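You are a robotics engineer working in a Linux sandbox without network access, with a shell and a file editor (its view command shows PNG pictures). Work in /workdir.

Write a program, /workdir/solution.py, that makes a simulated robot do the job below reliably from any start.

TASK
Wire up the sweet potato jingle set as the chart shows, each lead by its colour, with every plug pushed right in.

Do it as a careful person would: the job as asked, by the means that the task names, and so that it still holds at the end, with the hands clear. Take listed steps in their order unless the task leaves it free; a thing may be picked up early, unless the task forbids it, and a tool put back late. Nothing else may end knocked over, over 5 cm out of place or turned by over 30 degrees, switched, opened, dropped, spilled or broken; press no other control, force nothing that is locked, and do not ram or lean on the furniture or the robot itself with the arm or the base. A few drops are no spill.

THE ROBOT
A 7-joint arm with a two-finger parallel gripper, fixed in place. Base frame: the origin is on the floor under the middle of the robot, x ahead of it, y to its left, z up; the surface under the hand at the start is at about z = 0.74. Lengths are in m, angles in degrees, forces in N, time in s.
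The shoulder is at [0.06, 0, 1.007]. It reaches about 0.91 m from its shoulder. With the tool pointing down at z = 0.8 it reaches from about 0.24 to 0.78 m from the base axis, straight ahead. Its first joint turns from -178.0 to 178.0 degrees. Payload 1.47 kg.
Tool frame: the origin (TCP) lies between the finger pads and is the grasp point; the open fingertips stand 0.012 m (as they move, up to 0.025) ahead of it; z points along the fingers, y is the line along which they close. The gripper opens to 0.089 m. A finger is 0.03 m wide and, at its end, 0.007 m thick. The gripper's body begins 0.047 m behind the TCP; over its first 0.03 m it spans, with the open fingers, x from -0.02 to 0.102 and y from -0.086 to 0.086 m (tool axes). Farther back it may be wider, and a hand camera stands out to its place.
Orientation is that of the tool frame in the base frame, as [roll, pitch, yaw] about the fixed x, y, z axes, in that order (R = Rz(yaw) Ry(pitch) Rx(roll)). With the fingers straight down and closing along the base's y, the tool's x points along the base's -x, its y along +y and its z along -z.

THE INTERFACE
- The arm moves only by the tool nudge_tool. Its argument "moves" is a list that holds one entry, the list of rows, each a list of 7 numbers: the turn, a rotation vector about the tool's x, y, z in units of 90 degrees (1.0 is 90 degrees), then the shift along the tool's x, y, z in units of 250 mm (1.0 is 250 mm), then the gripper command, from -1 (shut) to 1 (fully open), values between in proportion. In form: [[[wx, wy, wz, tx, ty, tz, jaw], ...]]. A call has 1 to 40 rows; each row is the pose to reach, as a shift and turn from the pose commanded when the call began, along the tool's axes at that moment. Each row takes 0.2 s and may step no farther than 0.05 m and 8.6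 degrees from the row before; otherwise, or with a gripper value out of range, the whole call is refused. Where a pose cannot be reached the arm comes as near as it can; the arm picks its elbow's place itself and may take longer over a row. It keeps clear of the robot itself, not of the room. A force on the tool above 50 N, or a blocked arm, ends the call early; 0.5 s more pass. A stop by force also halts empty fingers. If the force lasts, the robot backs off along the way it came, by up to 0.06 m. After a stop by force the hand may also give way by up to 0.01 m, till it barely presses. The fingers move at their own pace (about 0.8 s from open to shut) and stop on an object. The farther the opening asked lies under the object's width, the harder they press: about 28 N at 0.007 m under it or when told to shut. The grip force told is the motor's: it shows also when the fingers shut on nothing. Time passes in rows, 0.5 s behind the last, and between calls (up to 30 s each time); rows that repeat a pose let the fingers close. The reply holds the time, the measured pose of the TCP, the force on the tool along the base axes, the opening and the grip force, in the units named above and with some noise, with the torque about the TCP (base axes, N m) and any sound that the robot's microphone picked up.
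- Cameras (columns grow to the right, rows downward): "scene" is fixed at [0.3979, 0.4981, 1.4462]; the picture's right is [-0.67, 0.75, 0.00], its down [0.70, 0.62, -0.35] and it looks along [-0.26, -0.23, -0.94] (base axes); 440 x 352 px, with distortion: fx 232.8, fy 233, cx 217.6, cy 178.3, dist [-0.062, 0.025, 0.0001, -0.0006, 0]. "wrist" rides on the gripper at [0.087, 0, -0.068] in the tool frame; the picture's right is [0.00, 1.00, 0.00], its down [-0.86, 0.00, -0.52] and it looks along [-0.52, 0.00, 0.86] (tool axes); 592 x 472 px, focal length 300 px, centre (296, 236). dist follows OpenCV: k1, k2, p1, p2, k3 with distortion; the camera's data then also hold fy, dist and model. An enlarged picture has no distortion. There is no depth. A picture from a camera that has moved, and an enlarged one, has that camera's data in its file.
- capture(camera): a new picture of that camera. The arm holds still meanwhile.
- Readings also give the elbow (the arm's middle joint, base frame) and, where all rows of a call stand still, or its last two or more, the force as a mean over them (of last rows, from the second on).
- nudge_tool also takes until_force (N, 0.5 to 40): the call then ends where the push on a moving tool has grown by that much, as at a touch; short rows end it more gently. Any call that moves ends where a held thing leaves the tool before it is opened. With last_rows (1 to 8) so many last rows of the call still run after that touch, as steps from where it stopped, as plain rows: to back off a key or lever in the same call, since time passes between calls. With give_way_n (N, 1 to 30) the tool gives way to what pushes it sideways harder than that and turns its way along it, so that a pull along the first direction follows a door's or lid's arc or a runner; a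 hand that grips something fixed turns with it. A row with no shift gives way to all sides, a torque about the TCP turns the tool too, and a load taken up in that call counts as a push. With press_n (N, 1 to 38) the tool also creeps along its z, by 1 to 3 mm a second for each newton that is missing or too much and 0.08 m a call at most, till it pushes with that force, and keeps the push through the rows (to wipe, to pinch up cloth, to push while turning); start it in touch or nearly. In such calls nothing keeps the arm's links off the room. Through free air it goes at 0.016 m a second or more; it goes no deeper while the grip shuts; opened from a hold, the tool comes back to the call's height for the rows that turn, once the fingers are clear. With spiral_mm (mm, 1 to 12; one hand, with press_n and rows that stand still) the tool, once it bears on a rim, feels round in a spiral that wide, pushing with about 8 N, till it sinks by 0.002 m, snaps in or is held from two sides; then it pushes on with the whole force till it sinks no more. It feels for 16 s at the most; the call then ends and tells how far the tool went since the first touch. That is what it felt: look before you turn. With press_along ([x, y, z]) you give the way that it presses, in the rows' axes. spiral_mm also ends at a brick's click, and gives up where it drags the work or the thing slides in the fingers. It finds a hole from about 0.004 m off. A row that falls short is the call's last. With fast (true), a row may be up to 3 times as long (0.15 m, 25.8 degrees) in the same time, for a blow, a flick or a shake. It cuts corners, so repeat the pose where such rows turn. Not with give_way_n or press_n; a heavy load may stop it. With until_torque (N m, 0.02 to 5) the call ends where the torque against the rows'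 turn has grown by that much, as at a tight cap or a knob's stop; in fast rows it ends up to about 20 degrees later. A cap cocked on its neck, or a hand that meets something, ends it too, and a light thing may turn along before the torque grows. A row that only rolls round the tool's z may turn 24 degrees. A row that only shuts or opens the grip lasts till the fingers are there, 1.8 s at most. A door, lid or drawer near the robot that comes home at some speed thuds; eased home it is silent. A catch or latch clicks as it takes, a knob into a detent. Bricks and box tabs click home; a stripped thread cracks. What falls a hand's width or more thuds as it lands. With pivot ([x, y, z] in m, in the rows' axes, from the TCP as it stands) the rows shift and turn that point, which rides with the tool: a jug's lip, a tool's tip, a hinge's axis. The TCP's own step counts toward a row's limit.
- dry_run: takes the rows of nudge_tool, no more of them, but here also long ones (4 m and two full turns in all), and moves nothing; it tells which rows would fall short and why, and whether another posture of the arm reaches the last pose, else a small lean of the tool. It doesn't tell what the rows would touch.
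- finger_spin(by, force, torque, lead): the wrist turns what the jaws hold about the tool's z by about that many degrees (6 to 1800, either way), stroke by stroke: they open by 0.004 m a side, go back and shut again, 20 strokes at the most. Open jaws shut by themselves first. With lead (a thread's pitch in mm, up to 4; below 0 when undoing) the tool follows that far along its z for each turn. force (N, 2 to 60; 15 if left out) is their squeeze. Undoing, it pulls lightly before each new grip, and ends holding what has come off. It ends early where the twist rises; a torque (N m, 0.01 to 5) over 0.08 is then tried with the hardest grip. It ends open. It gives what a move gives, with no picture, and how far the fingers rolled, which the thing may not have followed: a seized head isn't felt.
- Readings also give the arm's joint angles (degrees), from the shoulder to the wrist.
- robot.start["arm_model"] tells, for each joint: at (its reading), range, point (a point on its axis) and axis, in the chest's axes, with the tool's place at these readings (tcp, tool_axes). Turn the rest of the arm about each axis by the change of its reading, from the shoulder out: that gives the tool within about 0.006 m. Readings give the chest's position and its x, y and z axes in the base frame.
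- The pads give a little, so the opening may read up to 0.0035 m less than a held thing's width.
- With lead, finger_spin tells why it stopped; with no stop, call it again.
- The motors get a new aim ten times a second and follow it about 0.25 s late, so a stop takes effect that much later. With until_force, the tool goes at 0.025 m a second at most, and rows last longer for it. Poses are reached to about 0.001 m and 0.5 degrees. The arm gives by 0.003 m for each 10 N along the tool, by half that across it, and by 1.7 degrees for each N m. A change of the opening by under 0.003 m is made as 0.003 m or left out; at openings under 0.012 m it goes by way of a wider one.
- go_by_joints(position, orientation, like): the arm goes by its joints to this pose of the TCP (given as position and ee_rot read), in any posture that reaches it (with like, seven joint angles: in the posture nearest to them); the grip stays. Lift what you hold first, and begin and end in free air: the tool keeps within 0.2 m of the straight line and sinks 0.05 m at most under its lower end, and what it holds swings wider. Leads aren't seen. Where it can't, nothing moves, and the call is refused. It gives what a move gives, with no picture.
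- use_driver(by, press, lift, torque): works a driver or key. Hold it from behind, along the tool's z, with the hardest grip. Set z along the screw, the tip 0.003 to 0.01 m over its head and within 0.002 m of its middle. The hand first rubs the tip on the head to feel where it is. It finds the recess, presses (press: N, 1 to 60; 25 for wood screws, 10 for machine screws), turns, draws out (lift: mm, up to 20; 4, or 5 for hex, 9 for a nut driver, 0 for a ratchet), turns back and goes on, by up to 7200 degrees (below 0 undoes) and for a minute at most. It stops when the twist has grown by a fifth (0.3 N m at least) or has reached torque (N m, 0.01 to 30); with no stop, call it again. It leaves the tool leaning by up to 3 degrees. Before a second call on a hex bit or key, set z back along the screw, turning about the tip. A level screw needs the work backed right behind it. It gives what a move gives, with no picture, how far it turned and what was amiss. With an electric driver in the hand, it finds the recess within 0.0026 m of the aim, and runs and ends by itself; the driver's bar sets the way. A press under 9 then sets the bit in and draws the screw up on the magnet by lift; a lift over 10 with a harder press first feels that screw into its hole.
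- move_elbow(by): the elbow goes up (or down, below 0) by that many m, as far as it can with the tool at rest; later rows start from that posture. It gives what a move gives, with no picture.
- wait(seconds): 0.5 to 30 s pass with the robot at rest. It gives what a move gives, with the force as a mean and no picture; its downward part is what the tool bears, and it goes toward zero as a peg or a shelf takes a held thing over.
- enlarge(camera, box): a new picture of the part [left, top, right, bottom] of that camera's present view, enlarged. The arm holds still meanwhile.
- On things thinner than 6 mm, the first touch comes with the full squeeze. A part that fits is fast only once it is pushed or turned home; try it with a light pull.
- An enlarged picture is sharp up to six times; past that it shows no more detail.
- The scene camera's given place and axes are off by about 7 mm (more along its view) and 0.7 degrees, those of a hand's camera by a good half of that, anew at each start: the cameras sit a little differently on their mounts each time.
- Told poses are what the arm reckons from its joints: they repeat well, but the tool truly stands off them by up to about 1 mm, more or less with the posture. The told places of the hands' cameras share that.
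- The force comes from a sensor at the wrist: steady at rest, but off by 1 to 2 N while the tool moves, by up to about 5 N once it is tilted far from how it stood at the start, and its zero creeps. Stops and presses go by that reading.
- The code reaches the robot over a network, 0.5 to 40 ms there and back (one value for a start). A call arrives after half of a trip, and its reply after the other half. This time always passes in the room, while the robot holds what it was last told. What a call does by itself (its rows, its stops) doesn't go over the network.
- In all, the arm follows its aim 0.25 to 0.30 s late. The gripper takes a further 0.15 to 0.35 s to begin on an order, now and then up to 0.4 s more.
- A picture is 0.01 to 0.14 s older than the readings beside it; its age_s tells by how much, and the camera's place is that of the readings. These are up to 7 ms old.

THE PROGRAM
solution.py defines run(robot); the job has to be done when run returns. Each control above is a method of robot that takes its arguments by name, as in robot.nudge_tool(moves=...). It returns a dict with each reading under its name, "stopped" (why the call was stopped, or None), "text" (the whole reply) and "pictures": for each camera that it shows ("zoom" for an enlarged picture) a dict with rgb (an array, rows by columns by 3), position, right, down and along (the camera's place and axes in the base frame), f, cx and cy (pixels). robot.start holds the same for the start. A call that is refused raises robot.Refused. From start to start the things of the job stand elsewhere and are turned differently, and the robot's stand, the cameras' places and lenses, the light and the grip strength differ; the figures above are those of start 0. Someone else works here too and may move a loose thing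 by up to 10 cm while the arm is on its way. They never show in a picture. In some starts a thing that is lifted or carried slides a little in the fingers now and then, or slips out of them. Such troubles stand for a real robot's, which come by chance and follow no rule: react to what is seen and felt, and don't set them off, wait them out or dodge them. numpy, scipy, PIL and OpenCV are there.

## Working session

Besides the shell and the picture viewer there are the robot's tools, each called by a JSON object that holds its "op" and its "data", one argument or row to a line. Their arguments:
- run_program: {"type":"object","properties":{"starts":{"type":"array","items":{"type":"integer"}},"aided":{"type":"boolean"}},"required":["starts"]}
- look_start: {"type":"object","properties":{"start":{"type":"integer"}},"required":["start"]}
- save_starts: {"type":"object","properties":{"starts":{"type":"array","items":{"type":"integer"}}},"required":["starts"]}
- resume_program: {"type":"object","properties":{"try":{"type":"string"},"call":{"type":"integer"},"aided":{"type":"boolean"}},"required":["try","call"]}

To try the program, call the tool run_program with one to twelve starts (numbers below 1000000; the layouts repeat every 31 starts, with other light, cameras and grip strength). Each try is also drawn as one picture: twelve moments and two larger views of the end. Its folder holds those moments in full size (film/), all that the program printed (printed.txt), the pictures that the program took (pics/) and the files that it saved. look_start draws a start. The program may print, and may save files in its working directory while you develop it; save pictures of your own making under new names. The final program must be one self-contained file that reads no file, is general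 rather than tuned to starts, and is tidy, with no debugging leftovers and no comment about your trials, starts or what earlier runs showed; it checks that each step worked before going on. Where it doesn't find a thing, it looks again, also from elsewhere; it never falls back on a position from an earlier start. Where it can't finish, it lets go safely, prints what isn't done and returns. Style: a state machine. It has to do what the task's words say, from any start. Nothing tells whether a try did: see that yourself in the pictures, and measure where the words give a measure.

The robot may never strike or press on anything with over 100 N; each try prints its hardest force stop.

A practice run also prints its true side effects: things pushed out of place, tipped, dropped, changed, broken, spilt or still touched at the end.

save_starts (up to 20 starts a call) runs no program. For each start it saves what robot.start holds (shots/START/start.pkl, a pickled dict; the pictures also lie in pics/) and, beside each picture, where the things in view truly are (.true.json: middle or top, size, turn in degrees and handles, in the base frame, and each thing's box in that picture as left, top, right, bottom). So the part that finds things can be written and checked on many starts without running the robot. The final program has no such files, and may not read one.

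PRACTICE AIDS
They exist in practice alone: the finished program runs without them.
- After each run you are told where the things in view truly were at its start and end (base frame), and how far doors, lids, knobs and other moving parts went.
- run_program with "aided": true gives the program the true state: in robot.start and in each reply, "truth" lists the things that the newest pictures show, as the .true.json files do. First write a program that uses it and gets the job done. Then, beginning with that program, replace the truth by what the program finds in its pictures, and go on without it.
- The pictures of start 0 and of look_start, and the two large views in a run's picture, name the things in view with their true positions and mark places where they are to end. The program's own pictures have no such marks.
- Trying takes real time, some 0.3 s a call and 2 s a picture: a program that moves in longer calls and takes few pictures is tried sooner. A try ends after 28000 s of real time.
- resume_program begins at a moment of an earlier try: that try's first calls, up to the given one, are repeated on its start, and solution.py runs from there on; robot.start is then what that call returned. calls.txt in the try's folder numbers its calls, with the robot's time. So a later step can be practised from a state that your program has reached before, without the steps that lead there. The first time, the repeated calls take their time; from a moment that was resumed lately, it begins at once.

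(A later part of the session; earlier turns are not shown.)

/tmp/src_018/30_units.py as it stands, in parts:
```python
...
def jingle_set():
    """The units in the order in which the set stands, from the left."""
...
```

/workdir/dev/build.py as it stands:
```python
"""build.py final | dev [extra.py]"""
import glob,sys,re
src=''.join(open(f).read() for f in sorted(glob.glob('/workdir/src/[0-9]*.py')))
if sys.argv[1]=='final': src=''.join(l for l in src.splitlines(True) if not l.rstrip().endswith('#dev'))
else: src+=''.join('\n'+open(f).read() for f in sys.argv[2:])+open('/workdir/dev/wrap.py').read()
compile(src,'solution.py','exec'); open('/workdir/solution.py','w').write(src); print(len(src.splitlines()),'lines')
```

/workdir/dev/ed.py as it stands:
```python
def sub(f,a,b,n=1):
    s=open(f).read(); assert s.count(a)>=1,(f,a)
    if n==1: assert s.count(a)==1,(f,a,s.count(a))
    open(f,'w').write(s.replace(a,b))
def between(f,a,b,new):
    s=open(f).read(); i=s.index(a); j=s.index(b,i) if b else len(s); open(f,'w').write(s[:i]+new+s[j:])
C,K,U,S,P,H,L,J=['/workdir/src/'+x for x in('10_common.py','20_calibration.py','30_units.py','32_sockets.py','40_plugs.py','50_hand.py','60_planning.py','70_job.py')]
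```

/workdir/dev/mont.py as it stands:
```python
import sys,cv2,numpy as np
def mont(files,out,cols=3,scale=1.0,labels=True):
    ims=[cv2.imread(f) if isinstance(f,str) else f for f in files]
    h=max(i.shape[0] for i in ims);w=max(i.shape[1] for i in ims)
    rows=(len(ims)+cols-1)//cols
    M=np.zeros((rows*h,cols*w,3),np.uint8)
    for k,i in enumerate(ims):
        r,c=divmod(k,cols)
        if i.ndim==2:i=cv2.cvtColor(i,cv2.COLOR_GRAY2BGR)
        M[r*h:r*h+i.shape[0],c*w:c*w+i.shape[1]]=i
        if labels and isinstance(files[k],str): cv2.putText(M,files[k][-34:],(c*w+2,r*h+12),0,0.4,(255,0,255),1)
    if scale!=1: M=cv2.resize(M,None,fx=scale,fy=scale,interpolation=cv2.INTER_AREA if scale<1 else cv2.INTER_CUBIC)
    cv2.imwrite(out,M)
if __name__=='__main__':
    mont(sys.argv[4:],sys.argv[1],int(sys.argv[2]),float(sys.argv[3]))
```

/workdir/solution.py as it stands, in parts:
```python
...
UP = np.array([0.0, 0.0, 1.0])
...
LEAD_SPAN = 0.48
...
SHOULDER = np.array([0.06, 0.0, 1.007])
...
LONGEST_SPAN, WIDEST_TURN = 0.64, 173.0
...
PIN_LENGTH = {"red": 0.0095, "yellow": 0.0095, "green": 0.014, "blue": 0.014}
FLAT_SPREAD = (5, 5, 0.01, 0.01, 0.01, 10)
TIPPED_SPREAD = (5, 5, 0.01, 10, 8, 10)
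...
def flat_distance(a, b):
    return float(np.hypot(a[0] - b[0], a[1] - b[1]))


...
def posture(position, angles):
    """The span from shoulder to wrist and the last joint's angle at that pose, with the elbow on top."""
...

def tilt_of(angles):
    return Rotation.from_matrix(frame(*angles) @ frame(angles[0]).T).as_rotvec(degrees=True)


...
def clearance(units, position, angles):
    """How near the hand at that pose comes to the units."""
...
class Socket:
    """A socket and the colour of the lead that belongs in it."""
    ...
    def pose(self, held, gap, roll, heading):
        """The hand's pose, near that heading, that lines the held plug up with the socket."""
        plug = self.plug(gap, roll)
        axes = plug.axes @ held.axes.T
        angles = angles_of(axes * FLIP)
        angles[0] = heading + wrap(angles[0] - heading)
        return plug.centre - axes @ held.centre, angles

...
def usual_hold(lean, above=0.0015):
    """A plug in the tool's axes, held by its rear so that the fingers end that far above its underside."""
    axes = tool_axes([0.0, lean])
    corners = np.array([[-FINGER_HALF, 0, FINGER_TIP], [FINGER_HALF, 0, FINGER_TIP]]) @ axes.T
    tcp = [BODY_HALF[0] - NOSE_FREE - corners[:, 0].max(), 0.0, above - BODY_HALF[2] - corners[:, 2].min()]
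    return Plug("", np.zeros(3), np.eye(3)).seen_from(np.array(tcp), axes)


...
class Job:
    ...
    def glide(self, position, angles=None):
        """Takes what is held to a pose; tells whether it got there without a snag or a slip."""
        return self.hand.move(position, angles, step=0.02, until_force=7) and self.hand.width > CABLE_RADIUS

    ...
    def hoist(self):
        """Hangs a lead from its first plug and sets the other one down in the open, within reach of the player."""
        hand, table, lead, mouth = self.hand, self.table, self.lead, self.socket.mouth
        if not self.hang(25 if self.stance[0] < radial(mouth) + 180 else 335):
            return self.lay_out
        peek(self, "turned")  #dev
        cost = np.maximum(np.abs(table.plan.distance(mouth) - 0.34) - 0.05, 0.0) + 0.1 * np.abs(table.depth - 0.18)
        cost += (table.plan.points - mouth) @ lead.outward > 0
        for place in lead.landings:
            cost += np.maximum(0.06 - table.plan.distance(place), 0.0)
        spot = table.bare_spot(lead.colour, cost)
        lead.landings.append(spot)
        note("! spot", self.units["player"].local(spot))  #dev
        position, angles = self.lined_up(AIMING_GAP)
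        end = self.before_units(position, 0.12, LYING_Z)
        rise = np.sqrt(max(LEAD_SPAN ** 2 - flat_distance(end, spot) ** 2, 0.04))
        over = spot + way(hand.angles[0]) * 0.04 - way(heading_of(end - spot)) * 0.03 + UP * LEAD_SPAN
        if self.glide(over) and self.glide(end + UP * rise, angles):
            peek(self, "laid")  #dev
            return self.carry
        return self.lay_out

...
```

```bash
cd /workdir && for d in runs/020_*; do echo $d; grep -a -E '^! (spot|peek)|^stance' $d/log.txt | cut -c1-200; done | head -220
```

```text
runs/020_start32
stance battery (405.1480507803443, 0.0, 0.0)
! peek turned tcp -0.15 -0.00 0.60 plug -0.20 0.03 0.081
! spot [-0.1803  0.1188  0.007 ]
! peek laid tcp -0.12 0.34 0.43 plug -0.20 0.12 0.014
! peek there tcp -0.05 0.34 0.05 plug -0.21 0.14 0.007
stance player (405.13481957720103, 3.0, 0.0)
stance lantern (45.14805078034433, 14.0, 0.0)
! peek turned tcp -0.15 0.00 0.60 plug -0.20 -0.02 0.088
! spot [-0.1798 -0.1156  0.007 ]
! peek laid tcp -0.12 -0.35 0.42 plug -0.20 -0.12 0.013
! peek there tcp -0.05 -0.35 0.06 plug -0.21 -0.14 0.007
stance player (45.134819577201036, 3.0, 0.0)
stance sensor (405.1480507803443, 9.0, 0.0)
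! peek turned tcp -0.15 -0.00 0.60 plug -0.15 0.03 0.075
! spot [-0.1797 -0.0795  0.007 ]
! peek laid tcp -0.12 0.21 0.39 plug -0.19 0.01 0.010
! peek there tcp -0.05 0.20 0.06 plug -0.20 0.02 0.007
stance player (405.13481957720103, 3.0, -4.0)
stance speaker (45.14805078034433, 10.0, 0.0)
! peek turned tcp -0.15 -0.00 0.60 plug -0.18 -0.03 0.082
! spot [-0.2071 -0.001   0.007 ]
! peek laid tcp -0.12 -0.21 0.43 plug -0.20 -0.04 0.012
! peek there tcp -0.05 -0.21 0.06 plug -0.21 -0.04 0.007
stance player (45.134819577201036, 3.0, 4.0)
runs/020_start38
stance speaker (45.10194921965565, 10.0, 0.0)
! peek turned tcp -0.15 -0.00 0.60 plug -0.15 -0.03 0.074
! spot [-0.1307  0.0541  0.007 ]
! peek laid tcp -0.12 -0.21 0.41 plug -0.17 -0.02 0.011
! peek there tcp -0.05 -0.21 0.06 plug -0.17 -0.03 0.008
stance player (45.01515705167032, 3.0, 12.0)
! peek turned tcp -0.15 -0.00 0.60 plug -0.18 -0.02 0.072
! spot [-0.1074  0.1092  0.007 ]
! peek laid tcp -0.12 -0.21 0.37 plug -0.16 0.01 0.011
! peek there tcp -0.05 -0.21 0.06 plug -0.17 0.00 0.008
stance player (45.01515705167032, 3.0, 12.0)
! peek turned tcp -0.15 -0.00 0.60 plug -0.18 -0.02 0.074
! spot [-0.1095  0.1686  0.007 ]
! peek laid tcp -0.12 -0.20 0.31 plug -0.16 0.04 0.009
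! peek there tcp -0.05 -0.21 0.06 plug -0.16 0.04 0.009
stance player (45.01515705167032, 3.0, 12.0)
stance battery (405.1019492196557, 0.0, 0.0)
! peek turned tcp -0.15 0.00 0.60 plug -0.20 0.02 0.079
! spot [-0.1795  0.0435  0.007 ]
! peek laid tcp -0.12 0.34 0.38 plug -0.20 0.09 0.011
! peek there tcp -0.05 0.35 0.05 plug -0.22 0.10 0.007
stance player (405.0151570516703, 3.0, 0.0)
stance sensor (404.8519492196557, 9.0, 0.0)
! peek turned tcp -0.15 -0.00 0.60 plug -0.16 0.01 0.072
! spot [-0.2209  0.0191  0.007 ]
! peek laid tcp -0.12 0.20 0.44 plug -0.19 0.03 0.011
! peek there tcp -0.05 0.20 0.06 plug -0.21 0.03 0.007
stance player (405.0151570516703, 3.0, 0.0)
stance lantern (45.10194921965565, 14.0, 0.0)
! peek turned tcp -0.15 -0.00 0.60 plug -0.17 -0.05 0.099
! spot [-0.1637 -0.1061  0.007 ]
! peek laid tcp -0.12 -0.35 0.42 plug -0.15 -0.17 0.011
! peek there tcp -0.05 -0.35 0.06 plug -0.15 -0.17 0.008
stance player (45.015157051670315, 3.0, 8.0)
runs/020_start40
stance lantern (45.09371739621258, 14.0, 0.0)
! peek turned tcp -0.15 -0.00 0.60 plug -0.20 -0.03 0.089
! spot [-0.1795 -0.0159  0.007 ]
! peek laid tcp -0.12 -0.35 0.35 plug -0.20 -0.08 0.009
! peek there tcp -0.05 -0.35 0.06 plug -0.22 -0.09 0.007
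stance player (44.96599496105301, 3.0, 0.0)
stance sensor (404.8437173962126, 9.0, 0.0)
! peek turned tcp -0.15 -0.00 0.60 plug -0.15 0.03 0.078
! spot [-0.1795 -0.0244  0.007 ]
! peek laid tcp -0.12 0.21 0.42 plug -0.19 0.03 0.011
! peek there tcp -0.05 0.21 0.06 plug -0.20 0.03 0.007
stance player (404.965994961053, 3.0, -4.0)
! peek turned tcp -0.15 0.00 0.60 plug -0.19 0.01 0.075
! spot [-0.1827 -0.0849  0.007 ]
! peek laid tcp -0.12 0.21 0.38 plug -0.20 0.00 0.009
! peek there tcp -0.05 0.20 0.06 plug -0.21 0.00 0.007
stance player (404.965994961053, 3.0, -4.0)
stance speaker (44.8437173962126, 10.0, 0.0)
! peek turned tcp -0.15 -0.00 0.60 plug -0.15 -0.01 0.078
! spot [-0.1383  0.1294  0.007 ]
! peek laid tcp -0.12 -0.21 0.35 plug -0.16 0.04 0.021
! peek there tcp -0.05 -0.21 0.06 plug -0.16 0.04 0.021
stance player (44.96599496105302, 3.0, 4.0)
! peek turned tcp -0.15 -0.00 0.60 plug -0.18 -0.00 0.078
! spot [-0.2145 -0.0276  0.007 ]
! peek laid tcp -0.12 -0.21 0.44 plug -0.19 -0.02 0.014
! peek there tcp -0.05 -0.20 0.06 plug -0.19 -0.03 0.007
stance player (44.96599496105302, 3.0, 4.0)
stance battery (405.3437173962126, 0.0, 0.0)
! peek turned tcp -0.15 -0.00 0.60 plug -0.16 0.02 0.080
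! spot [-0.1817 -0.0011  0.007 ]
! peek laid tcp -0.12 0.34 0.33 plug -0.17 0.04 0.008
! peek there tcp -0.05 0.34 0.05 plug -0.16 0.04 0.008
! peek turned tcp -0.15 -0.00 0.60 plug -0.18 0.02 0.076
! spot [-0.1786  0.1167  0.007 ]
stance battery (405.3437173962126, 0.0, 0.0)
! peek turned tcp -0.15 0.00 0.60 plug -0.15 0.04 0.085
! spot [-0.1212 -0.0042  0.007 ]
! peek laid tcp -0.12 0.34 0.34 plug -0.16 0.04 0.008
! peek there tcp -0.05 0.34 0.05 plug -0.16 0.04 0.008
! peek turned tcp -0.15 -0.00 0.60 plug -0.17 0.02 0.080
! spot [-0.1255  0.0849  0.007 ]
! peek laid tcp -0.12 0.34 0.41 plug -0.15 0.06 0.015
! peek there tcp -0.05 0.34 0.05 plug -0.15 0.06 0.011
stance player (404.965994961053, 3.0, -4.0)
runs/020_start42
stance lantern (45.04533645394704, 14.0, 0.0)
! peek turned tcp -0.15 -0.00 0.60 plug -0.20 -0.02 0.088
! spot [-0.1871 -0.0381  0.007 ]
! peek laid tcp -0.12 -0.35 0.37 plug -0.20 -0.09 0.011
! peek there tcp -0.05 -0.35 0.06 plug -0.21 -0.10 0.007
stance player (45.147332658668134, 3.0, 4.0)
stance speaker (45.04533645394705, 10.0, 0.0)
! peek turned tcp -0.15 0.00 0.60 plug -0.15 -0.03 0.079
! spot [-0.1911  0.0255  0.007 ]
! peek laid tcp -0.12 -0.21 0.42 plug -0.19 -0.04 0.010
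! peek there tcp -0.05 -0.21 0.06 plug -0.20 -0.04 0.007
stance player (45.14733265866814, 3.0, 8.0)
stance battery (405.295336453947, 0.0, 0.0)
! peek turned tcp -0.15 0.00 0.60 plug -0.18 -0.01 0.088
! spot [-0.1803  0.1188  0.007 ]
stance battery (405.295336453947, 0.0, 0.0)
! peek turned tcp -0.15 0.00 0.60 plug -0.18 -0.01 0.089
! spot [-0.1795  0.0011  0.007 ]
! peek laid tcp -0.12 0.34 0.34 plug -0.17 0.05 0.011
! peek there tcp -0.05 0.34 0.05 plug -0.17 0.06 0.007
stance player (405.1473326586681, 3.0, 0.0)
stance sensor (405.0453364539471, 9.0, 0.0)
stance sensor (405.0453364539471, 9.0, 0.0)
! peek turned tcp -0.15 -0.00 0.60 plug -0.16 0.05 0.076
! spot [-0.205 -0.001  0.007]
! peek laid tcp -0.12 0.20 0.43 plug -0.19 0.03 0.011
! peek there tcp -0.05 0.20 0.06 plug -0.20 0.04 0.007
stance player (405.1473326586681, 3.0, -4.0)
runs/020_start44
stance battery (405.25, 0.0, 0.0)
! peek turned tcp -0.15 0.00 0.60 plug -0.20 0.03 0.077
! spot [-0.1679 -0.0064  0.007 ]
! peek laid tcp -0.12 0.35 0.33 plug -0.20 0.06 0.008
! peek there tcp -0.05 0.35 0.06 plug -0.22 0.07 0.007
stance player (405.0425707696482, 3.0, 0.0)
stance lantern (45.0, 14.0, 0.0)
! peek turned tcp -0.15 -0.00 0.60 plug -0.20 -0.04 0.089
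! spot [-0.1796 -0.1177  0.007 ]
! peek laid tcp -0.12 -0.35 0.42 plug -0.20 -0.13 0.013
! peek there tcp -0.05 -0.35 0.06 plug -0.21 -0.14 0.007
stance player (45.0425707696482, 3.0, 4.0)
stance speaker (45.00000000000001, 10.0, 0.0)
! peek turned tcp -0.15 -0.00 0.60 plug -0.15 -0.02 0.071
! spot [-0.1795  0.0244  0.007 ]
! peek laid tcp -0.12 -0.21 0.42 plug -0.18 -0.03 0.011
! peek there tcp -0.05 -0.20 0.06 plug -0.19 -0.03 0.007
stance sensor (405.0, 9.0, 0.0)
! peek turned tcp -0.15 0.00 0.60 plug -0.15 0.03 0.078
! spot [-0.1329 -0.0541  0.007 ]
! peek laid tcp -0.12 0.20 0.41 plug -0.17 -0.00 0.011
! peek there tcp -0.05 0.21 0.06 plug -0.18 0.00 0.007
stance player (405.0425707696482, 5.0, 0.0)
stance speaker (45.00000000000001, 10.0, 0.0)
! peek turned tcp -0.15 -0.00 0.60 plug -0.14 -0.03 0.081
! spot [-0.2209 -0.0191  0.007 ]
! peek laid tcp -0.12 -0.21 0.44 plug -0.18 -0.05 0.014
! peek there tcp -0.05 -0.21 0.06 plug -0.19 -0.06 0.007
stance player (45.042570769648215, 3.0, 8.0)
runs/020_start45
stance battery (405.6964515837716, 0.0, 0.0)
! peek turned tcp -0.15 -0.00 0.60 plug -0.21 0.02 0.079
! spot [-0.18    0.0934  0.007 ]
stance battery (405.6964515837716, 0.0, 0.0)
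! peek turned tcp -0.15 -0.00 0.60 plug -0.14 -0.00 0.582
! spot [-0.1804  0.0319  0.007 ]
! peek laid tcp -0.12 0.35 0.37 plug -0.11 0.35 0.344
! peek there tcp -0.05 0.34 0.05 plug -0.04 0.35 0.032
stance player (405.3750549535565, 3.0, 0.0)
stance sensor (405.1964515837716, 9.0, 0.0)
! peek turned tcp -0.15 -0.00 0.60 plug -0.15 0.02 0.075
! spot [-0.2124  0.0088  0.007 ]
! peek laid tcp -0.12 0.21 0.43 plug -0.19 0.03 0.011
! peek there tcp -0.05 0.21 0.06 plug -0.19 0.05 0.007
stance player (405.3750549535565, 3.0, 0.0)
stance lantern (45.446451583771584, 14.0, 0.0)
! peek turned tcp -0.15 -0.00 0.60 plug -0.19 -0.03 0.087
! spot [-0.18   -0.0689  0.007 ]
! peek laid tcp -0.12 -0.35 0.39 plug -0.19 -0.10 0.012
! peek there tcp -0.06 -0.35 0.06 plug -0.21 -0.11 0.007
stance player (45.37505495355652, 3.0, 8.0)
stance speaker (45.44645158377159, 10.0, 0.0)
! peek turned tcp -0.15 -0.00 0.60 plug -0.14 -0.01 0.077
! spot [-0.1802  0.0595  0.007 ]
! peek laid tcp -0.12 -0.21 0.40 plug -0.17 -0.01 0.008
! peek there tcp -0.05 -0.21 0.06 plug -0.18 -0.01 0.007
stance player (45.3750549535565, 3.0, 12.0)
runs/020_start46
stance battery (404.93730731572884, 0.0, 0.0)
! peek turned tcp -0.15 0.00 0.60 plug -0.21 0.01 0.081
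! spot [-0.18    0.1156  0.007 ]
stance battery (404.93730731572884, 0.0, 0.0)
! peek turned tcp -0.15 0.00 0.60 plug -0.18 0.03 0.079
! spot [-0.1797  0.0541  0.007 ]
stance battery (404.93730731572884, 0.0, 0.0)
stance lantern (44.93730731572882, 14.0, 0.0)
! peek turned tcp -0.15 -0.00 0.60 plug -0.18 -0.05 0.090
! spot [-0.1944 -0.0096  0.007 ]
! peek laid tcp -0.12 -0.35 0.34 plug -0.19 -0.06 0.007
! peek there tcp -0.05 -0.35 0.06 plug -0.20 -0.07 0.007
stance player (44.791814380161746, 3.0, 8.0)
stance battery (404.93730731572884, 0.0, 0.0)
! peek turned tcp -0.15 0.00 0.60 plug -0.19 0.03 0.084
! spot [-0.1258  0.0829  0.007 ]
stance battery (404.93730731572884, 0.0, 0.0)
! peek turned tcp -0.15 0.00 0.60 plug -0.16 0.03 0.088
! spot [-0.1902  0.001   0.007 ]
! peek laid tcp -0.12 0.35 0.34 plug -0.20 0.09 0.007
! peek there tcp -0.05 0.35 0.05 plug -0.21 0.11 0.007
stance player (404.7918143801618, 3.0, 0.0)
stance sensor (404.68730731572884, 9.0, 0.0)
! peek turned tcp -0.15 -0.00 0.60 plug -0.19 -0.05 0.079
! spot [-0.1803 -0.0828  0.007 ]
! peek laid tcp -0.12 0.21 0.39 plug -0.20 -0.02 0.010
```

```bash
cd /workdir && cat dev/lv.py; python3 dev/lv.py runs/020_* | cut -c1-260
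```

```text
"""grasps that ended in leave"""
import sys,re,glob,cv2
sys.path.insert(0,'/workdir/dev')
from mont import mont
ims=[]
for d in sys.argv[1:]:
    L=open(d+'/log.txt').read().split('\n')
    for i,l in enumerate(L):
        if l=='== leave':
            j=max(k for k in range(i) if L[k].startswith('== '))
            if L[j]!='== grasp': continue
            pics=[re.search(r'pic (\w+)',x).group(1) for x in L[j-4:i] if '[pic' in x]
            print('##',d,pics[-1])
            h=[k for k in range(j,i) if L[k].startswith('> ')]
            for x in L[(h[0] if h else j+1):i]: print('  ',re.sub(r' q( -?\d+){7}|t\d+/\d+|until_force=5|in row.*|ch \[.*','',x))
            for p in pics[-2:]:
                im=cv2.imread(d+'/'+p+'.png')[:,60:532].copy(); cv2.putText(im,d[-7:]+' '+p,(5,25),0,.9,(255,0,255),2); ims.append(im)
mont(ims,'/tmp/m.png',6,0.6)
## runs/020_start38 k022_hov_blue
   > hover blue [0.2928 0.3189 0.7469] a 146 -0.0 0 q0.96 
     #90  0.2985 0.3152 0.7882 a 146 3 -0 F 0 0 0 w28.4 
     #91  0.2984 0.3158 0.7793 a 146 3 -0 F -0 1 2 w28.0  stopped 
     #92  0.2986 0.3159 0.7793 a 146 3 0 F -0 1 3 w28.0  stopped 
## runs/020_start38 k034_hov_blue
   > hover blue [0.2675 0.3404 0.7476] a 150 -1.9 2 q0.83 
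     #146  0.2726 0.3376 0.7900 a 149 1 0 F 0 0 -0 w27.2 
     #147  0.2730 0.3383 0.7793 a 149 1 0 F 0 0 0 w27.2  stopped 
     #148  0.2735 0.3383 0.7793 a 149 1 -0 F 0 0 1 w27.2  stopped 
## runs/020_start40 k037_hov_green
   > hover green [0.3285 0.3153 0.7469] a -41 -0.0 -0 q0.98 
     #160  0.3230 0.3192 0.7886 a -41 3 -0 F 0 0 -0 w28.1 
     #161  0.3238 0.3204 0.7796 a -41 3 -0 F 0 0 0 w28.1  stopped 
     #162  0.3238 0.3201 0.7793 a -41 3 0 F -0 1 1 w28.1  stopped 
## runs/020_start40 k064_hov_blue
   > hover blue [0.3526 0.3422 0.7505] a -95 -11.8 -16 q0.44 
## runs/020_start46 k023_hov_red
   > hover red [0.0777 0.558  0.7488] a 72 1.8 -43 q1.00 
     #102  0.0762 0.5524 0.7865 a 73 2 -0 F -0 1 0 w27.9 
     #103  0.0765 0.5526 0.7685 a 73 2 -0 F -0 1 0 w27.9  
     #104  0.0762 0.5521 0.7683 a 72 2 0 F -1 0 0 w19.5 
## runs/020_start58 k021_hov_yellow
   > hover yellow [0.638  0.212  0.7493] a 3 2.3 55 q1.00 
     #85  0.6260 0.2115 0.7908 a 3 17 0 F 0 0 0 w28.1 
     #86  0.6268 0.2116 0.7709 a 3 16 -0 F 0 0 0 w28.1  
     #87  0.6269 0.2116 0.7710 a 3 16 -0 F 0 0 0 w19.2 
## runs/020_start58 k064_hov_green
   > hover green [0.3155 0.4097 0.7469] a -32 -0.0 -0 q1.00 
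     #292  0.3097 0.4128 0.7885 a -32 3 -0 F 0 0 -0 w27.8 
     #293  0.3104 0.4134 0.7800 a -31 3 0 F 0 -0 1 w27.8  stopped 
     #294  0.3105 0.4139 0.7799 a -32 3 1 F 1 -0 1 w27.8  stopped 
## runs/020_start58 k076_hov_green
   > hover green [0.2922 0.4102 0.7469] a -42 0.0 -0 q1.00 
     #345  0.2876 0.4142 0.7889 a -42 3 -0 F 0 -0 -0 w27.8 
     #346  0.2871 0.4153 0.7801 a -42 3 0 F -0 -1 1 w27.8  stopped 
     #347  0.2873 0.4154 0.7802 a -42 3 0 F -0 -0 2 w27.8  stopped 
```

View /tmp/m.png

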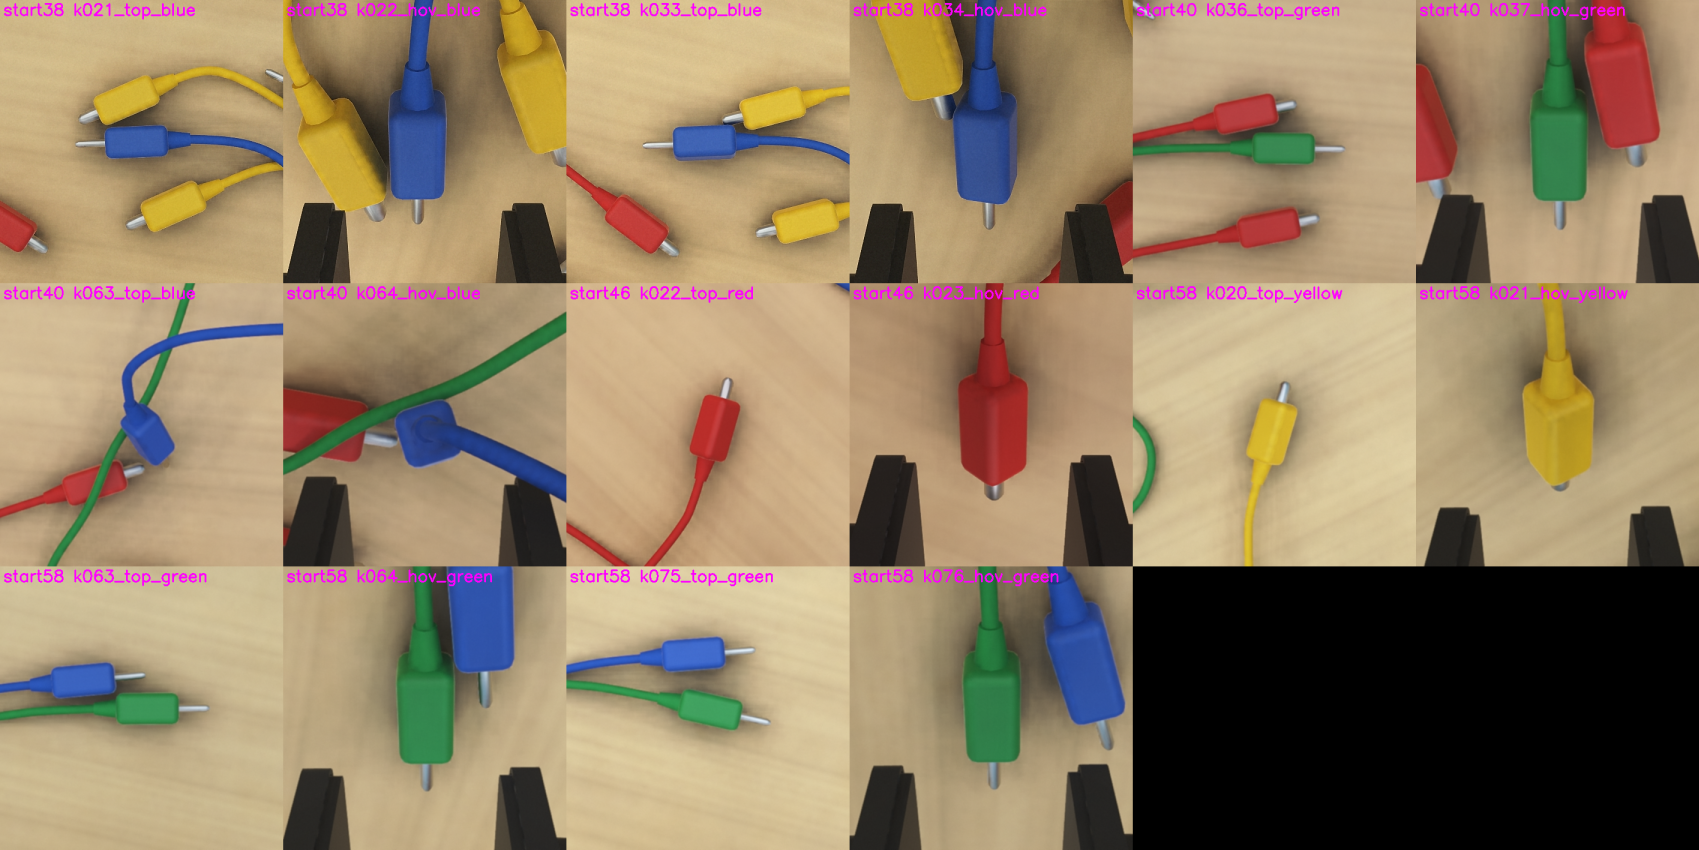

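```bash
cd /workdir && grep -a -B12 -A3 '== put_down' runs/020_start44/log.txt | cut -c1-220; echo;  grep -a -B12 -A3 '== put_down' runs/020_start58/log.txt | cut -c1-220; grep -a -E '^(speaker|lantern|player|sensor|battery) ' runs/020_start44/log.txt runs/020_start58/log.txt; cat src/30_units.py | sed -n 1,60p
```

```text
! peek laid tcp -0.12 -0.21 0.42 plug -0.18 -0.03 0.011
== carry
  #213 t562/932 0.5326 0.2430 0.8453 a 45 10 0 F -1 -0 -0 w13.9 q 25 15 2 122 5 33 157 until_force=7 
  #214 t564/937 0.5641 0.2757 0.8208 a 45 10 -0 F -0 -0 0 w13.9 q 29 25 -1 113 6 33 159 until_force=7 
  #215 t566/941 0.5676 0.2780 0.7960 a 46 10 0 F -0 -0 -0 w13.9 q 29 28 -1 112 7 30 157 until_force=7 
   [pic k046_s_there]
! peek there tcp -0.05 -0.20 0.06 plug -0.19 -0.03 0.007
== aim
  #217 t567/943 0.5679 0.2783 0.7954 a 45 10 0 F -0 -0 -0 w13.9 q 29 28 -1 112 7 30 157 
   [pic k047_held_blue]
> held blue [0.5738 0.2844 0.7734] a 45 7.5 0 q1.35 ch [-0.8  7.5  1.   0.7  0.5] err -0.5 0.4 0.7 h0.4 tilt99
! ring [14.1  0.   0.5] [ 0.7 -0.1  0. ]
== put_down
  #219 t570/949 0.5326 0.2435 0.7959 a 45 10 0 F -1 -0 0 w13.9 q 27 21 0 123 8 26 154 until_force=20 
  #220 t573/957 0.4953 0.1983 0.8452 a 45 -0 0 F -0 -0 0 w13.9 q 29 11 -4 125 1 44 159 until_force=7 
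  #221 t578/966 0.4954 0.1980 0.7712 a 45 -0 0 F -1 -0 3 w13.9 q 28 20 -4 127 2 33 158 until_force=8 

! peek laid tcp -0.12 -0.35 0.42 plug -0.19 -0.12 0.013
== carry
  #64 t171/282 0.6335 0.2186 0.8450 a 45 14 0 F 0 -0 0 w14.1 q 35 29 -18 104 24 38 137 until_force=7 
  #65 t173/288 0.6646 0.2466 0.8221 a 45 14 0 F 0 -0 0 w14.1 q 35 38 -17 94 25 39 140 until_force=7 
  #66 t175/290 0.6670 0.2496 0.7966 a 46 14 -0 F 0 -0 0 w14.1 q 34 41 -16 93 26 36 138 until_force=7 
   [pic k016_s_there]
! peek there tcp -0.05 -0.35 0.06 plug -0.21 -0.14 0.007
== aim
  #68 t176/292 0.6669 0.2496 0.7968 a 46 14 -0 F 0 0 0 w14.1 q 34 41 -16 93 26 36 138 
   [pic k017_held_yellow]
> held yellow [0.6744 0.2575 0.7742] a 46 8.9 -0 q1.22 ch [0.  9.  0.9 0.9 0.4] err 0.6 0.1 1.2 h0.5 tilt98
! ring [10.1  0.  -0. ] [0.8 0.3 0. ]
== put_down
  #70 t178/297 0.6343 0.2171 0.7969 a 46 14 -0 F 0 -0 0 w14.1 q 34 34 -16 105 27 32 134 until_force=20 
  #71 t181/302 0.6312 0.2056 0.8450 a 45 -0 0 F -0 -0 0 w14.1 q 38 36 -22 91 16 57 145 until_force=7 
  #72 t186/311 0.6320 0.2069 0.7740 a 45 -0 0 F -0 -0 1 w14.1 q 36 42 -20 92 18 49 143 until_force=8 stopped in row 19: the force on the tool changed by as much as was asked; the commanded pose now lies on the row's line
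runs/020_start44/log.txt:battery True [0.2153 0.7031 0.774 ] 45.2
runs/020_start44/log.txt:sensor True [0.3143 0.6042 0.774 ] 45.0
runs/020_start44/log.txt:player True [0.4588 0.4591 0.774 ] 45.0
runs/020_start44/log.txt:speaker True [0.604  0.3145 0.774 ] 45.0
runs/020_start44/log.txt:lantern True [0.7036 0.2158 0.774 ] 45.0
runs/020_start58/log.txt:battery True [0.2161 0.7755 0.774 ] 45.1
runs/020_start58/log.txt:sensor True [0.3147 0.6764 0.774 ] 44.9
runs/020_start58/log.txt:player True [0.4603 0.532  0.774 ] 45.1
runs/020_start58/log.txt:speaker True [0.6056 0.3864 0.774 ] 45.1
runs/020_start58/log.txt:lantern True [0.7047 0.2873 0.774 ] 45.1


# ---------------------------------------------------------------- units and chart

class Plan:
    """A square of the table as seen from above, in cells of that size."""

    def __init__(self, centre, half, cell):
        self.corner, self.cell = at_height(centre, 0.0) - [half, half, 0.0], cell
        steps = np.arange(0.0, 2 * half, cell)
        self.points = self.corner + grid(steps, steps, [0.0]).reshape(len(steps), -1, 3)

    def layers(self, views, name, z):
        """The named map of each view at height z; NaN where the view doesn't show the place."""
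        points = self.points + UP * z
        return np.array([np.where(view.behind_fingers(points), np.nan, view.look_up(name, points))
                         for view in views], np.float32)

    def best(self, score):
        return self.points.reshape(-1, 3)[np.argmax(score)]

    def distance(self, point):
        return np.linalg.norm((self.points - point)[..., :2], axis=-1)

    def offsets(self, reach, heading):
        """How far ahead and to the left each cell of a stencil lies."""
        steps = np.arange(-round(reach / self.cell), round(reach / self.cell) + 1) * self.cell
        local = grid(steps, steps, [0.0]).reshape(len(steps), -1, 3) @ frame(heading)
        return local[..., 0], local[..., 1]


def mean_under(image, stencil):
    return cv2.filter2D(image, -1, np.float32(stencil / stencil.sum()), borderType=cv2.BORDER_CONSTANT)


def mean_seen(layers):
    return np.float32(np.nansum(layers, 0) / np.maximum(np.isfinite(layers).sum(0), 1))


def middle_of_leads(view, plan):
    """The middle of the leads that show on the table, or None where none does."""
    on_table = cv2.blur(mean_seen(plan.layers([view], "table", TABLE_Z)), (21, 21)) > 0.7
    weights = [mean_seen(plan.layers([view], colour, LYING_Z)) * on_table for colour in COLOURS]
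    middles = [np.tensordot(weight, plan.points, 2) / weight.sum() for weight in weights if weight.sum() > 30]
    note("leads", [round(weight.sum()) for weight in weights])  #dev
    return np.mean(middles, 0) if middles else None


@dataclass
class Unit:
    """A box of the set. face is the middle of its socket row; heading leads into that face."""
    name: str
    colour: str
    width: float
    lean: float
    rings: tuple
    face: np.ndarray = None
    heading: float = 0.0

    def socket(self, index=0):
```

```bash
cd /workdir && grep -ah '^> held' runs/020_*/log.txt | sed -E 's/.*held (\w+).* a (\S+) (\S+) (\S+) q(\S+).*tilt(\S+)/\1 \3 \6/' | awk '{printf "%s:%s/%s ", substr($1,1,1),$2,$3}'; echo; sed -n 60,130p src/30_units.py; cat dev/util.py; cat > /tmp/t.py <<'E'
import sys; sys.path.insert(0,'/workdir'); import os; os.chdir('/tmp')
from solution import *
faces=dict(battery=[0.2161,0.7755],sensor=[0.3147,0.6764],player=[0.4603,0.532],speaker=[0.6056,0.3864],lantern=[0.7047,0.2873])
units={u.name:u for u in jingle_set()}
for n,u in units.items(): u.face=np.r_[faces[n],.774]; u.heading=45.
for n,u in units.items():
    s=Socket(u,0,'red'); print(n,u.lean,s.stances,[ (l,round(clearance(units,*s.pose(usual_hold(l),0.007,0,45))*1e3), round(clearance(units,*s.pose(usual_hold(l),0.0,0,45))*1e3)) for l in (-12,-8,-4,0,2,4,6,8,10,14,18)])
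E
python3 /tmp/t.py
```

```text
r:-0.3/90 r:-0.2/90 y:-0.0/93 y:-0.1/90 g:-0.1/93 g:-0.2/90 b:-0.2/90 b:-0.1/90 b:-0.2/96 b:-0.0/90 b:7.7/100 b:0.0/92 b:-0.3/91 b:-0.2/90 r:-0.2/92 r:-0.3/92 g:4.3/95 g:0.1/90 y:-0.0/93 y:-0.1/87 y:0.1/90 y:0.2/90 g:0.2/88 g:-0.1/89 g:-0.1/95 g:0.1/90 b:0.4/89 b:0.2/91 b:0.1/90 b:-0.2/94 r:0.2/95 r:-0.1/94 r:-0.2/88 r:-0.1/88 r:-0.0/90 r:5.6/91 r:-7.4/83 y:-0.1/90 y:0.1/90 b:0.0/90 b:0.1/90 r:-0.0/90 r:0.0/90 g:-0.3/90 g:-0.2/90 r:-0.2/90 r:-0.1/90 y:-0.1/90 y:-0.1/90 b:7.5/99 g:6.1/99 g:-0.3/90 b:0.0/89 b:-0.5/92 r:-4.8/91 r:-0.1/90 g:4.3/95 g:-0.2/90 y:-0.2/92 y:-0.1/91 b:-0.1/92 b:-0.3/90 y:0.2/89 y:0.2/90 r:-0.0/85 r:-0.1/90 g:-0.5/90 g:-0.1/90 b:-0.2/90 b:-0.1/90 y:8.9/98 y:-0.1/92 y:-0.1/90 r:0.3/90 r:0.1/90 g:-0.1/93 g:-0.1/91 g:-0.3/90 g:0.1/91 g:0.2/91 g:-0.4/90 b:6.1/96 b:0.0/90 
    def socket(self, index=0):
        """The mouth of a socket, counted from the left."""
        return self.face + way(self.heading + 90) * ((len(self.rings) - 1) / 2 - index) * SOCKET_PITCH

    def local(self, points):
        return (np.asarray(points) - at_height(self.face, TABLE_Z)) @ frame(self.heading)

    def covers(self, points, margin=0.0):
        local = self.local(points)
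        return ((np.abs(local[..., 0] - UNIT_DEPTH / 2) < UNIT_DEPTH / 2 + margin)
                & (np.abs(local[..., 1]) < self.width / 2 + margin))


def jingle_set():
    """The units in the order in which the set stands, from the left."""
    return [Unit("battery", "black", 0.07, 0.0, (BARREL_RING,)),
            Unit("sensor", "white", 0.05, 9.0, (JACK_RING,)),
            Unit("player", "white", 0.195, 3.0, (BARREL_RING, JACK_RING, JACK_RING, BARREL_RING)),
            Unit("speaker", "black", 0.07, 10.0, (JACK_RING,)),
            Unit("lantern", "brown", 0.07, 14.0, (BARREL_RING,))]


def footprint_score(plan, free, stuff, width, heading):
    """How well each cell suits as the middle of the face of a box with bare table around it."""
    ahead, left = plan.offsets(np.hypot(width / 2, 0.05) + 0.02, heading)
    beyond = np.maximum(np.abs(left) - width / 2, -ahead)
    inside = ramp(beyond, 0.002, -0.002) * (ahead < 0.05)
    rim = ramp(beyond, -0.002, 0.002) * (beyond < 0.018) * (ahead < 0.022)
    score = mean_under(stuff, inside) * mean_under(free, rim * (ahead < 0))
    for end in (left > width / 2 - 0.02, left < 0.02 - width / 2):
        score *= mean_under(free, rim * end * (ahead > 0)) * mean_under(1 - free, inside * end * (ahead < 0.02))
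    return np.sqrt(np.maximum(score, 0.0))


def row_beside(player, plan, scores):
    """The best places of the other units in a row with the player, and their summed score."""
    units, local = jingle_set(), player.local(plan.points)
    found, total = {"player": player}, 0.0
    for side, wing in ((1, units[1::-1]), (-1, units[3:])):
        edge = player.width / 2
        for unit in wing:
            gap = side * local[..., 1] - edge - unit.width / 2
            score = scores[unit.name] * ((np.abs(local[..., 0]) < 0.05) & (gap > 0.02) & (gap < 0.16))
            if score.max() < 0.2:
                break
            unit.face, unit.heading = plan.best(score) + UP * SOCKET_Z, player.heading
            found[unit.name], total = unit, total + score.max()
            edge = side * player.local(unit.face)[1] + unit.width / 2
    return found, total


def find_units(views, bearing):
    """Rough places of the units by their footprints; those that don't show are left out."""
    plan = Plan(way(bearing) * 0.6, 0.56, 0.004)
    levels = TABLE_Z + np.array([0.005, 0.02, 0.035])
    free = np.nan_to_num(np.concatenate([plan.layers(views, "table", z) for z in levels[:2]])).max(0)
    stuff = {colour: (1 - free) * mean_seen(np.concatenate([plan.layers(views, colour, z) for z in levels]))
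             for colour in ("white", "black", "brown")}
    best, best_total = {}, 0.0
    for heading in bearing + np.arange(-45, 46, 3):
        scores = {unit.name: footprint_score(plan, free, stuff[unit.colour], unit.width, heading)
                  for unit in jingle_set()}
        left_over = scores["player"]
        while left_over.max() > 0.2:
            player = jingle_set()[2]
            player.face, player.heading = plan.best(left_over) + UP * SOCKET_Z, float(heading)
            found, total = row_beside(player, plan, scores)
            if total + 2 * left_over.max() > best_total:
                best, best_total = found, total + 2 * left_over.max()
            left_over = left_over * (plan.distance(player.face) > 0.08)
    return best
import glob,pickle,json,os,sys,numpy as np,cv2
sys.path.insert(0,'/workdir/dev')
from mont import mont
np.set_printoptions(precision=2,suppress=True,linewidth=200)
def lib(g,upto=99):
    for f in sorted(glob.glob('/workdir/src/[0-9]*.py')):
        if int(os.path.basename(f)[:2])<=upto: exec(compile(open(f).read(),f,'exec'),g)
def pk(f): return pickle.load(open(f,'rb'))
def pic(f):
    f=f.rsplit('.',1)[0]; p=json.load(open(f+'.json')); p['rgb']=cv2.imread(f+'.png')[:,:,::-1].copy(); return p
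def kp(f):
    f=sorted(glob.glob(f.rsplit('.p',1)[0]+'.pkl'))[0][:-4]; p=pk(f+'.pkl'); p['rgb']=cv2.imread(f+'.png')[:,:,::-1].copy(); p['file']=f; return p
def note(*a): pass
def keep(*a,**k): pass
def bgr(v,k=1): return np.clip(v.rgb[:,:,::-1]*k,0,255).astype(np.uint8).copy()
battery 0.0 [(405.0, 16.0, 4.0)] [(-12, 3, -2), (-8, 5, -2), (-4, 8, 1), (0, 10, 3), (2, 10, 3), (4, 10, 3), (6, 10, 3), (8, 10, 3), (10, 10, 3), (14, 10, 3), (18, 10, 3)]
sensor 9.0 [(405.0, 9.0, 0.0)] [(-12, -16, -9), (-8, -14, -16), (-4, -7, -14), (0, 1, -6), (2, 5, -2), (4, 9, 2), (6, 10, 3), (8, 10, 3), (10, 10, 3), (14, 10, 3), (18, 10, 3)]
player 3.0 [(405.0, 3.0, 0.0), (45.0, 3.0, 20.0)] [(-12, 3, -2), (-8, 5, -2), (-4, 8, 1), (0, 10, 3), (2, 10, 3), (4, 10, 3), (6, 10, 3), (8, 10, 3), (10, 10, 3), (14, 10, 3), (18, 10, 3)]
speaker 10.0 [(44.999999999999986, 10.0, 0.0), (405.0, 10.0, -16.0)] [(-12, -21, -14), (-8, -16, -18), (-4, -9, -14), (0, -1, -8), (2, 3, -4), (4, 7, 0), (6, 10, 3), (8, 10, 3), (10, 10, 3), (14, 10, 3), (18, 10, 3)]
lantern 14.0 [(45.0, 14.0, 0.0), (405.0, 22.0, -20.0)] [(-12, -31, -38), (-8, -24, -31), (-4, -17, -24), (0, -9, -16), (2, -5, -12), (4, -1, -8), (6, 3, -4), (8, 7, 0), (10, 10, 3), (14, 10, 3), (18, 10, 3)]
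```

```bash
cd /workdir && cp -r src dev/src_020 && python3 - <<'E'
import sys; sys.path.insert(0,'dev')
from ed import *
sub(U,'0.05, 9.0,','0.05, 13.0,'); sub(U,'0.07, 10.0,','0.07, 15.0,'); sub(U,'0.07, 14.0,','0.07, 18.0,')
sub(C,'FLAT_SPREAD =','TRAILING_REACH = {"red": 0.63, "yellow": 0.63, "green": 0.595, "blue": 0.595}\nFLAT_SPREAD =')
sub(H,'''def tilt_of(angles):''','''def drawn_in(position, angles):
    """The position, drawn toward the shoulder till the arm need not stretch."""
    while posture(position, angles)[0] > LONGEST_SPAN - 0.02:
        position = position + (SHOULDER - position) * 0.01
    return position


def tilt_of(angles):''')
sub(J,'''        rise = np.sqrt(max(LEAD_SPAN ** 2 - flat_distance(end, spot) ** 2, 0.04))
''','''        rise = np.clip(TRAILING_REACH[lead.colour] - flat_distance(end, spot), 0.15, LEAD_SPAN - 0.05)
''')
sub(J,'''        if self.glide(over) and self.glide(end + UP * rise, angles):''','''        if self.glide(drawn_in(over, hand.angles)) and self.glide(drawn_in(end + UP * rise, angles), angles):''')
E
python3 dev/build.py dev; cat > /tmp/t.py <<'E'
import sys; sys.path.insert(0,'/workdir'); import os; os.chdir('/tmp')
from solution import *
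for p,a in (([0.0732,0.5958,1.1566],(405,2,0)),([0.1579,0.5807,1.1768],(402,4,0)),([0.2828,0.3517,1.34],(393,27,0)),([0.354,0.426,1.34],(390,27,0)),([0.354,0.426,1.34],(235,-30,0))):
    p=np.array(p); print(posture(p,a), drawn_in(p,a))
E
python3 /tmp/t.py
```

```text
1585 lines
(0.6477831299619268, -136.1570547136996) [0.0724 0.5609 1.1478]
(0.6476179001299237, -141.39302918076544) [0.1522 0.5467 1.1669]
(0.578855144028014, -150.67462907696068) [0.2828 0.3517 1.34  ]
(0.6286358758655971, -152.32991714131254) [0.3481 0.4175 1.3334]
(0.605608296761401, 0.460278161394001) [0.354 0.426 1.34 ]
```

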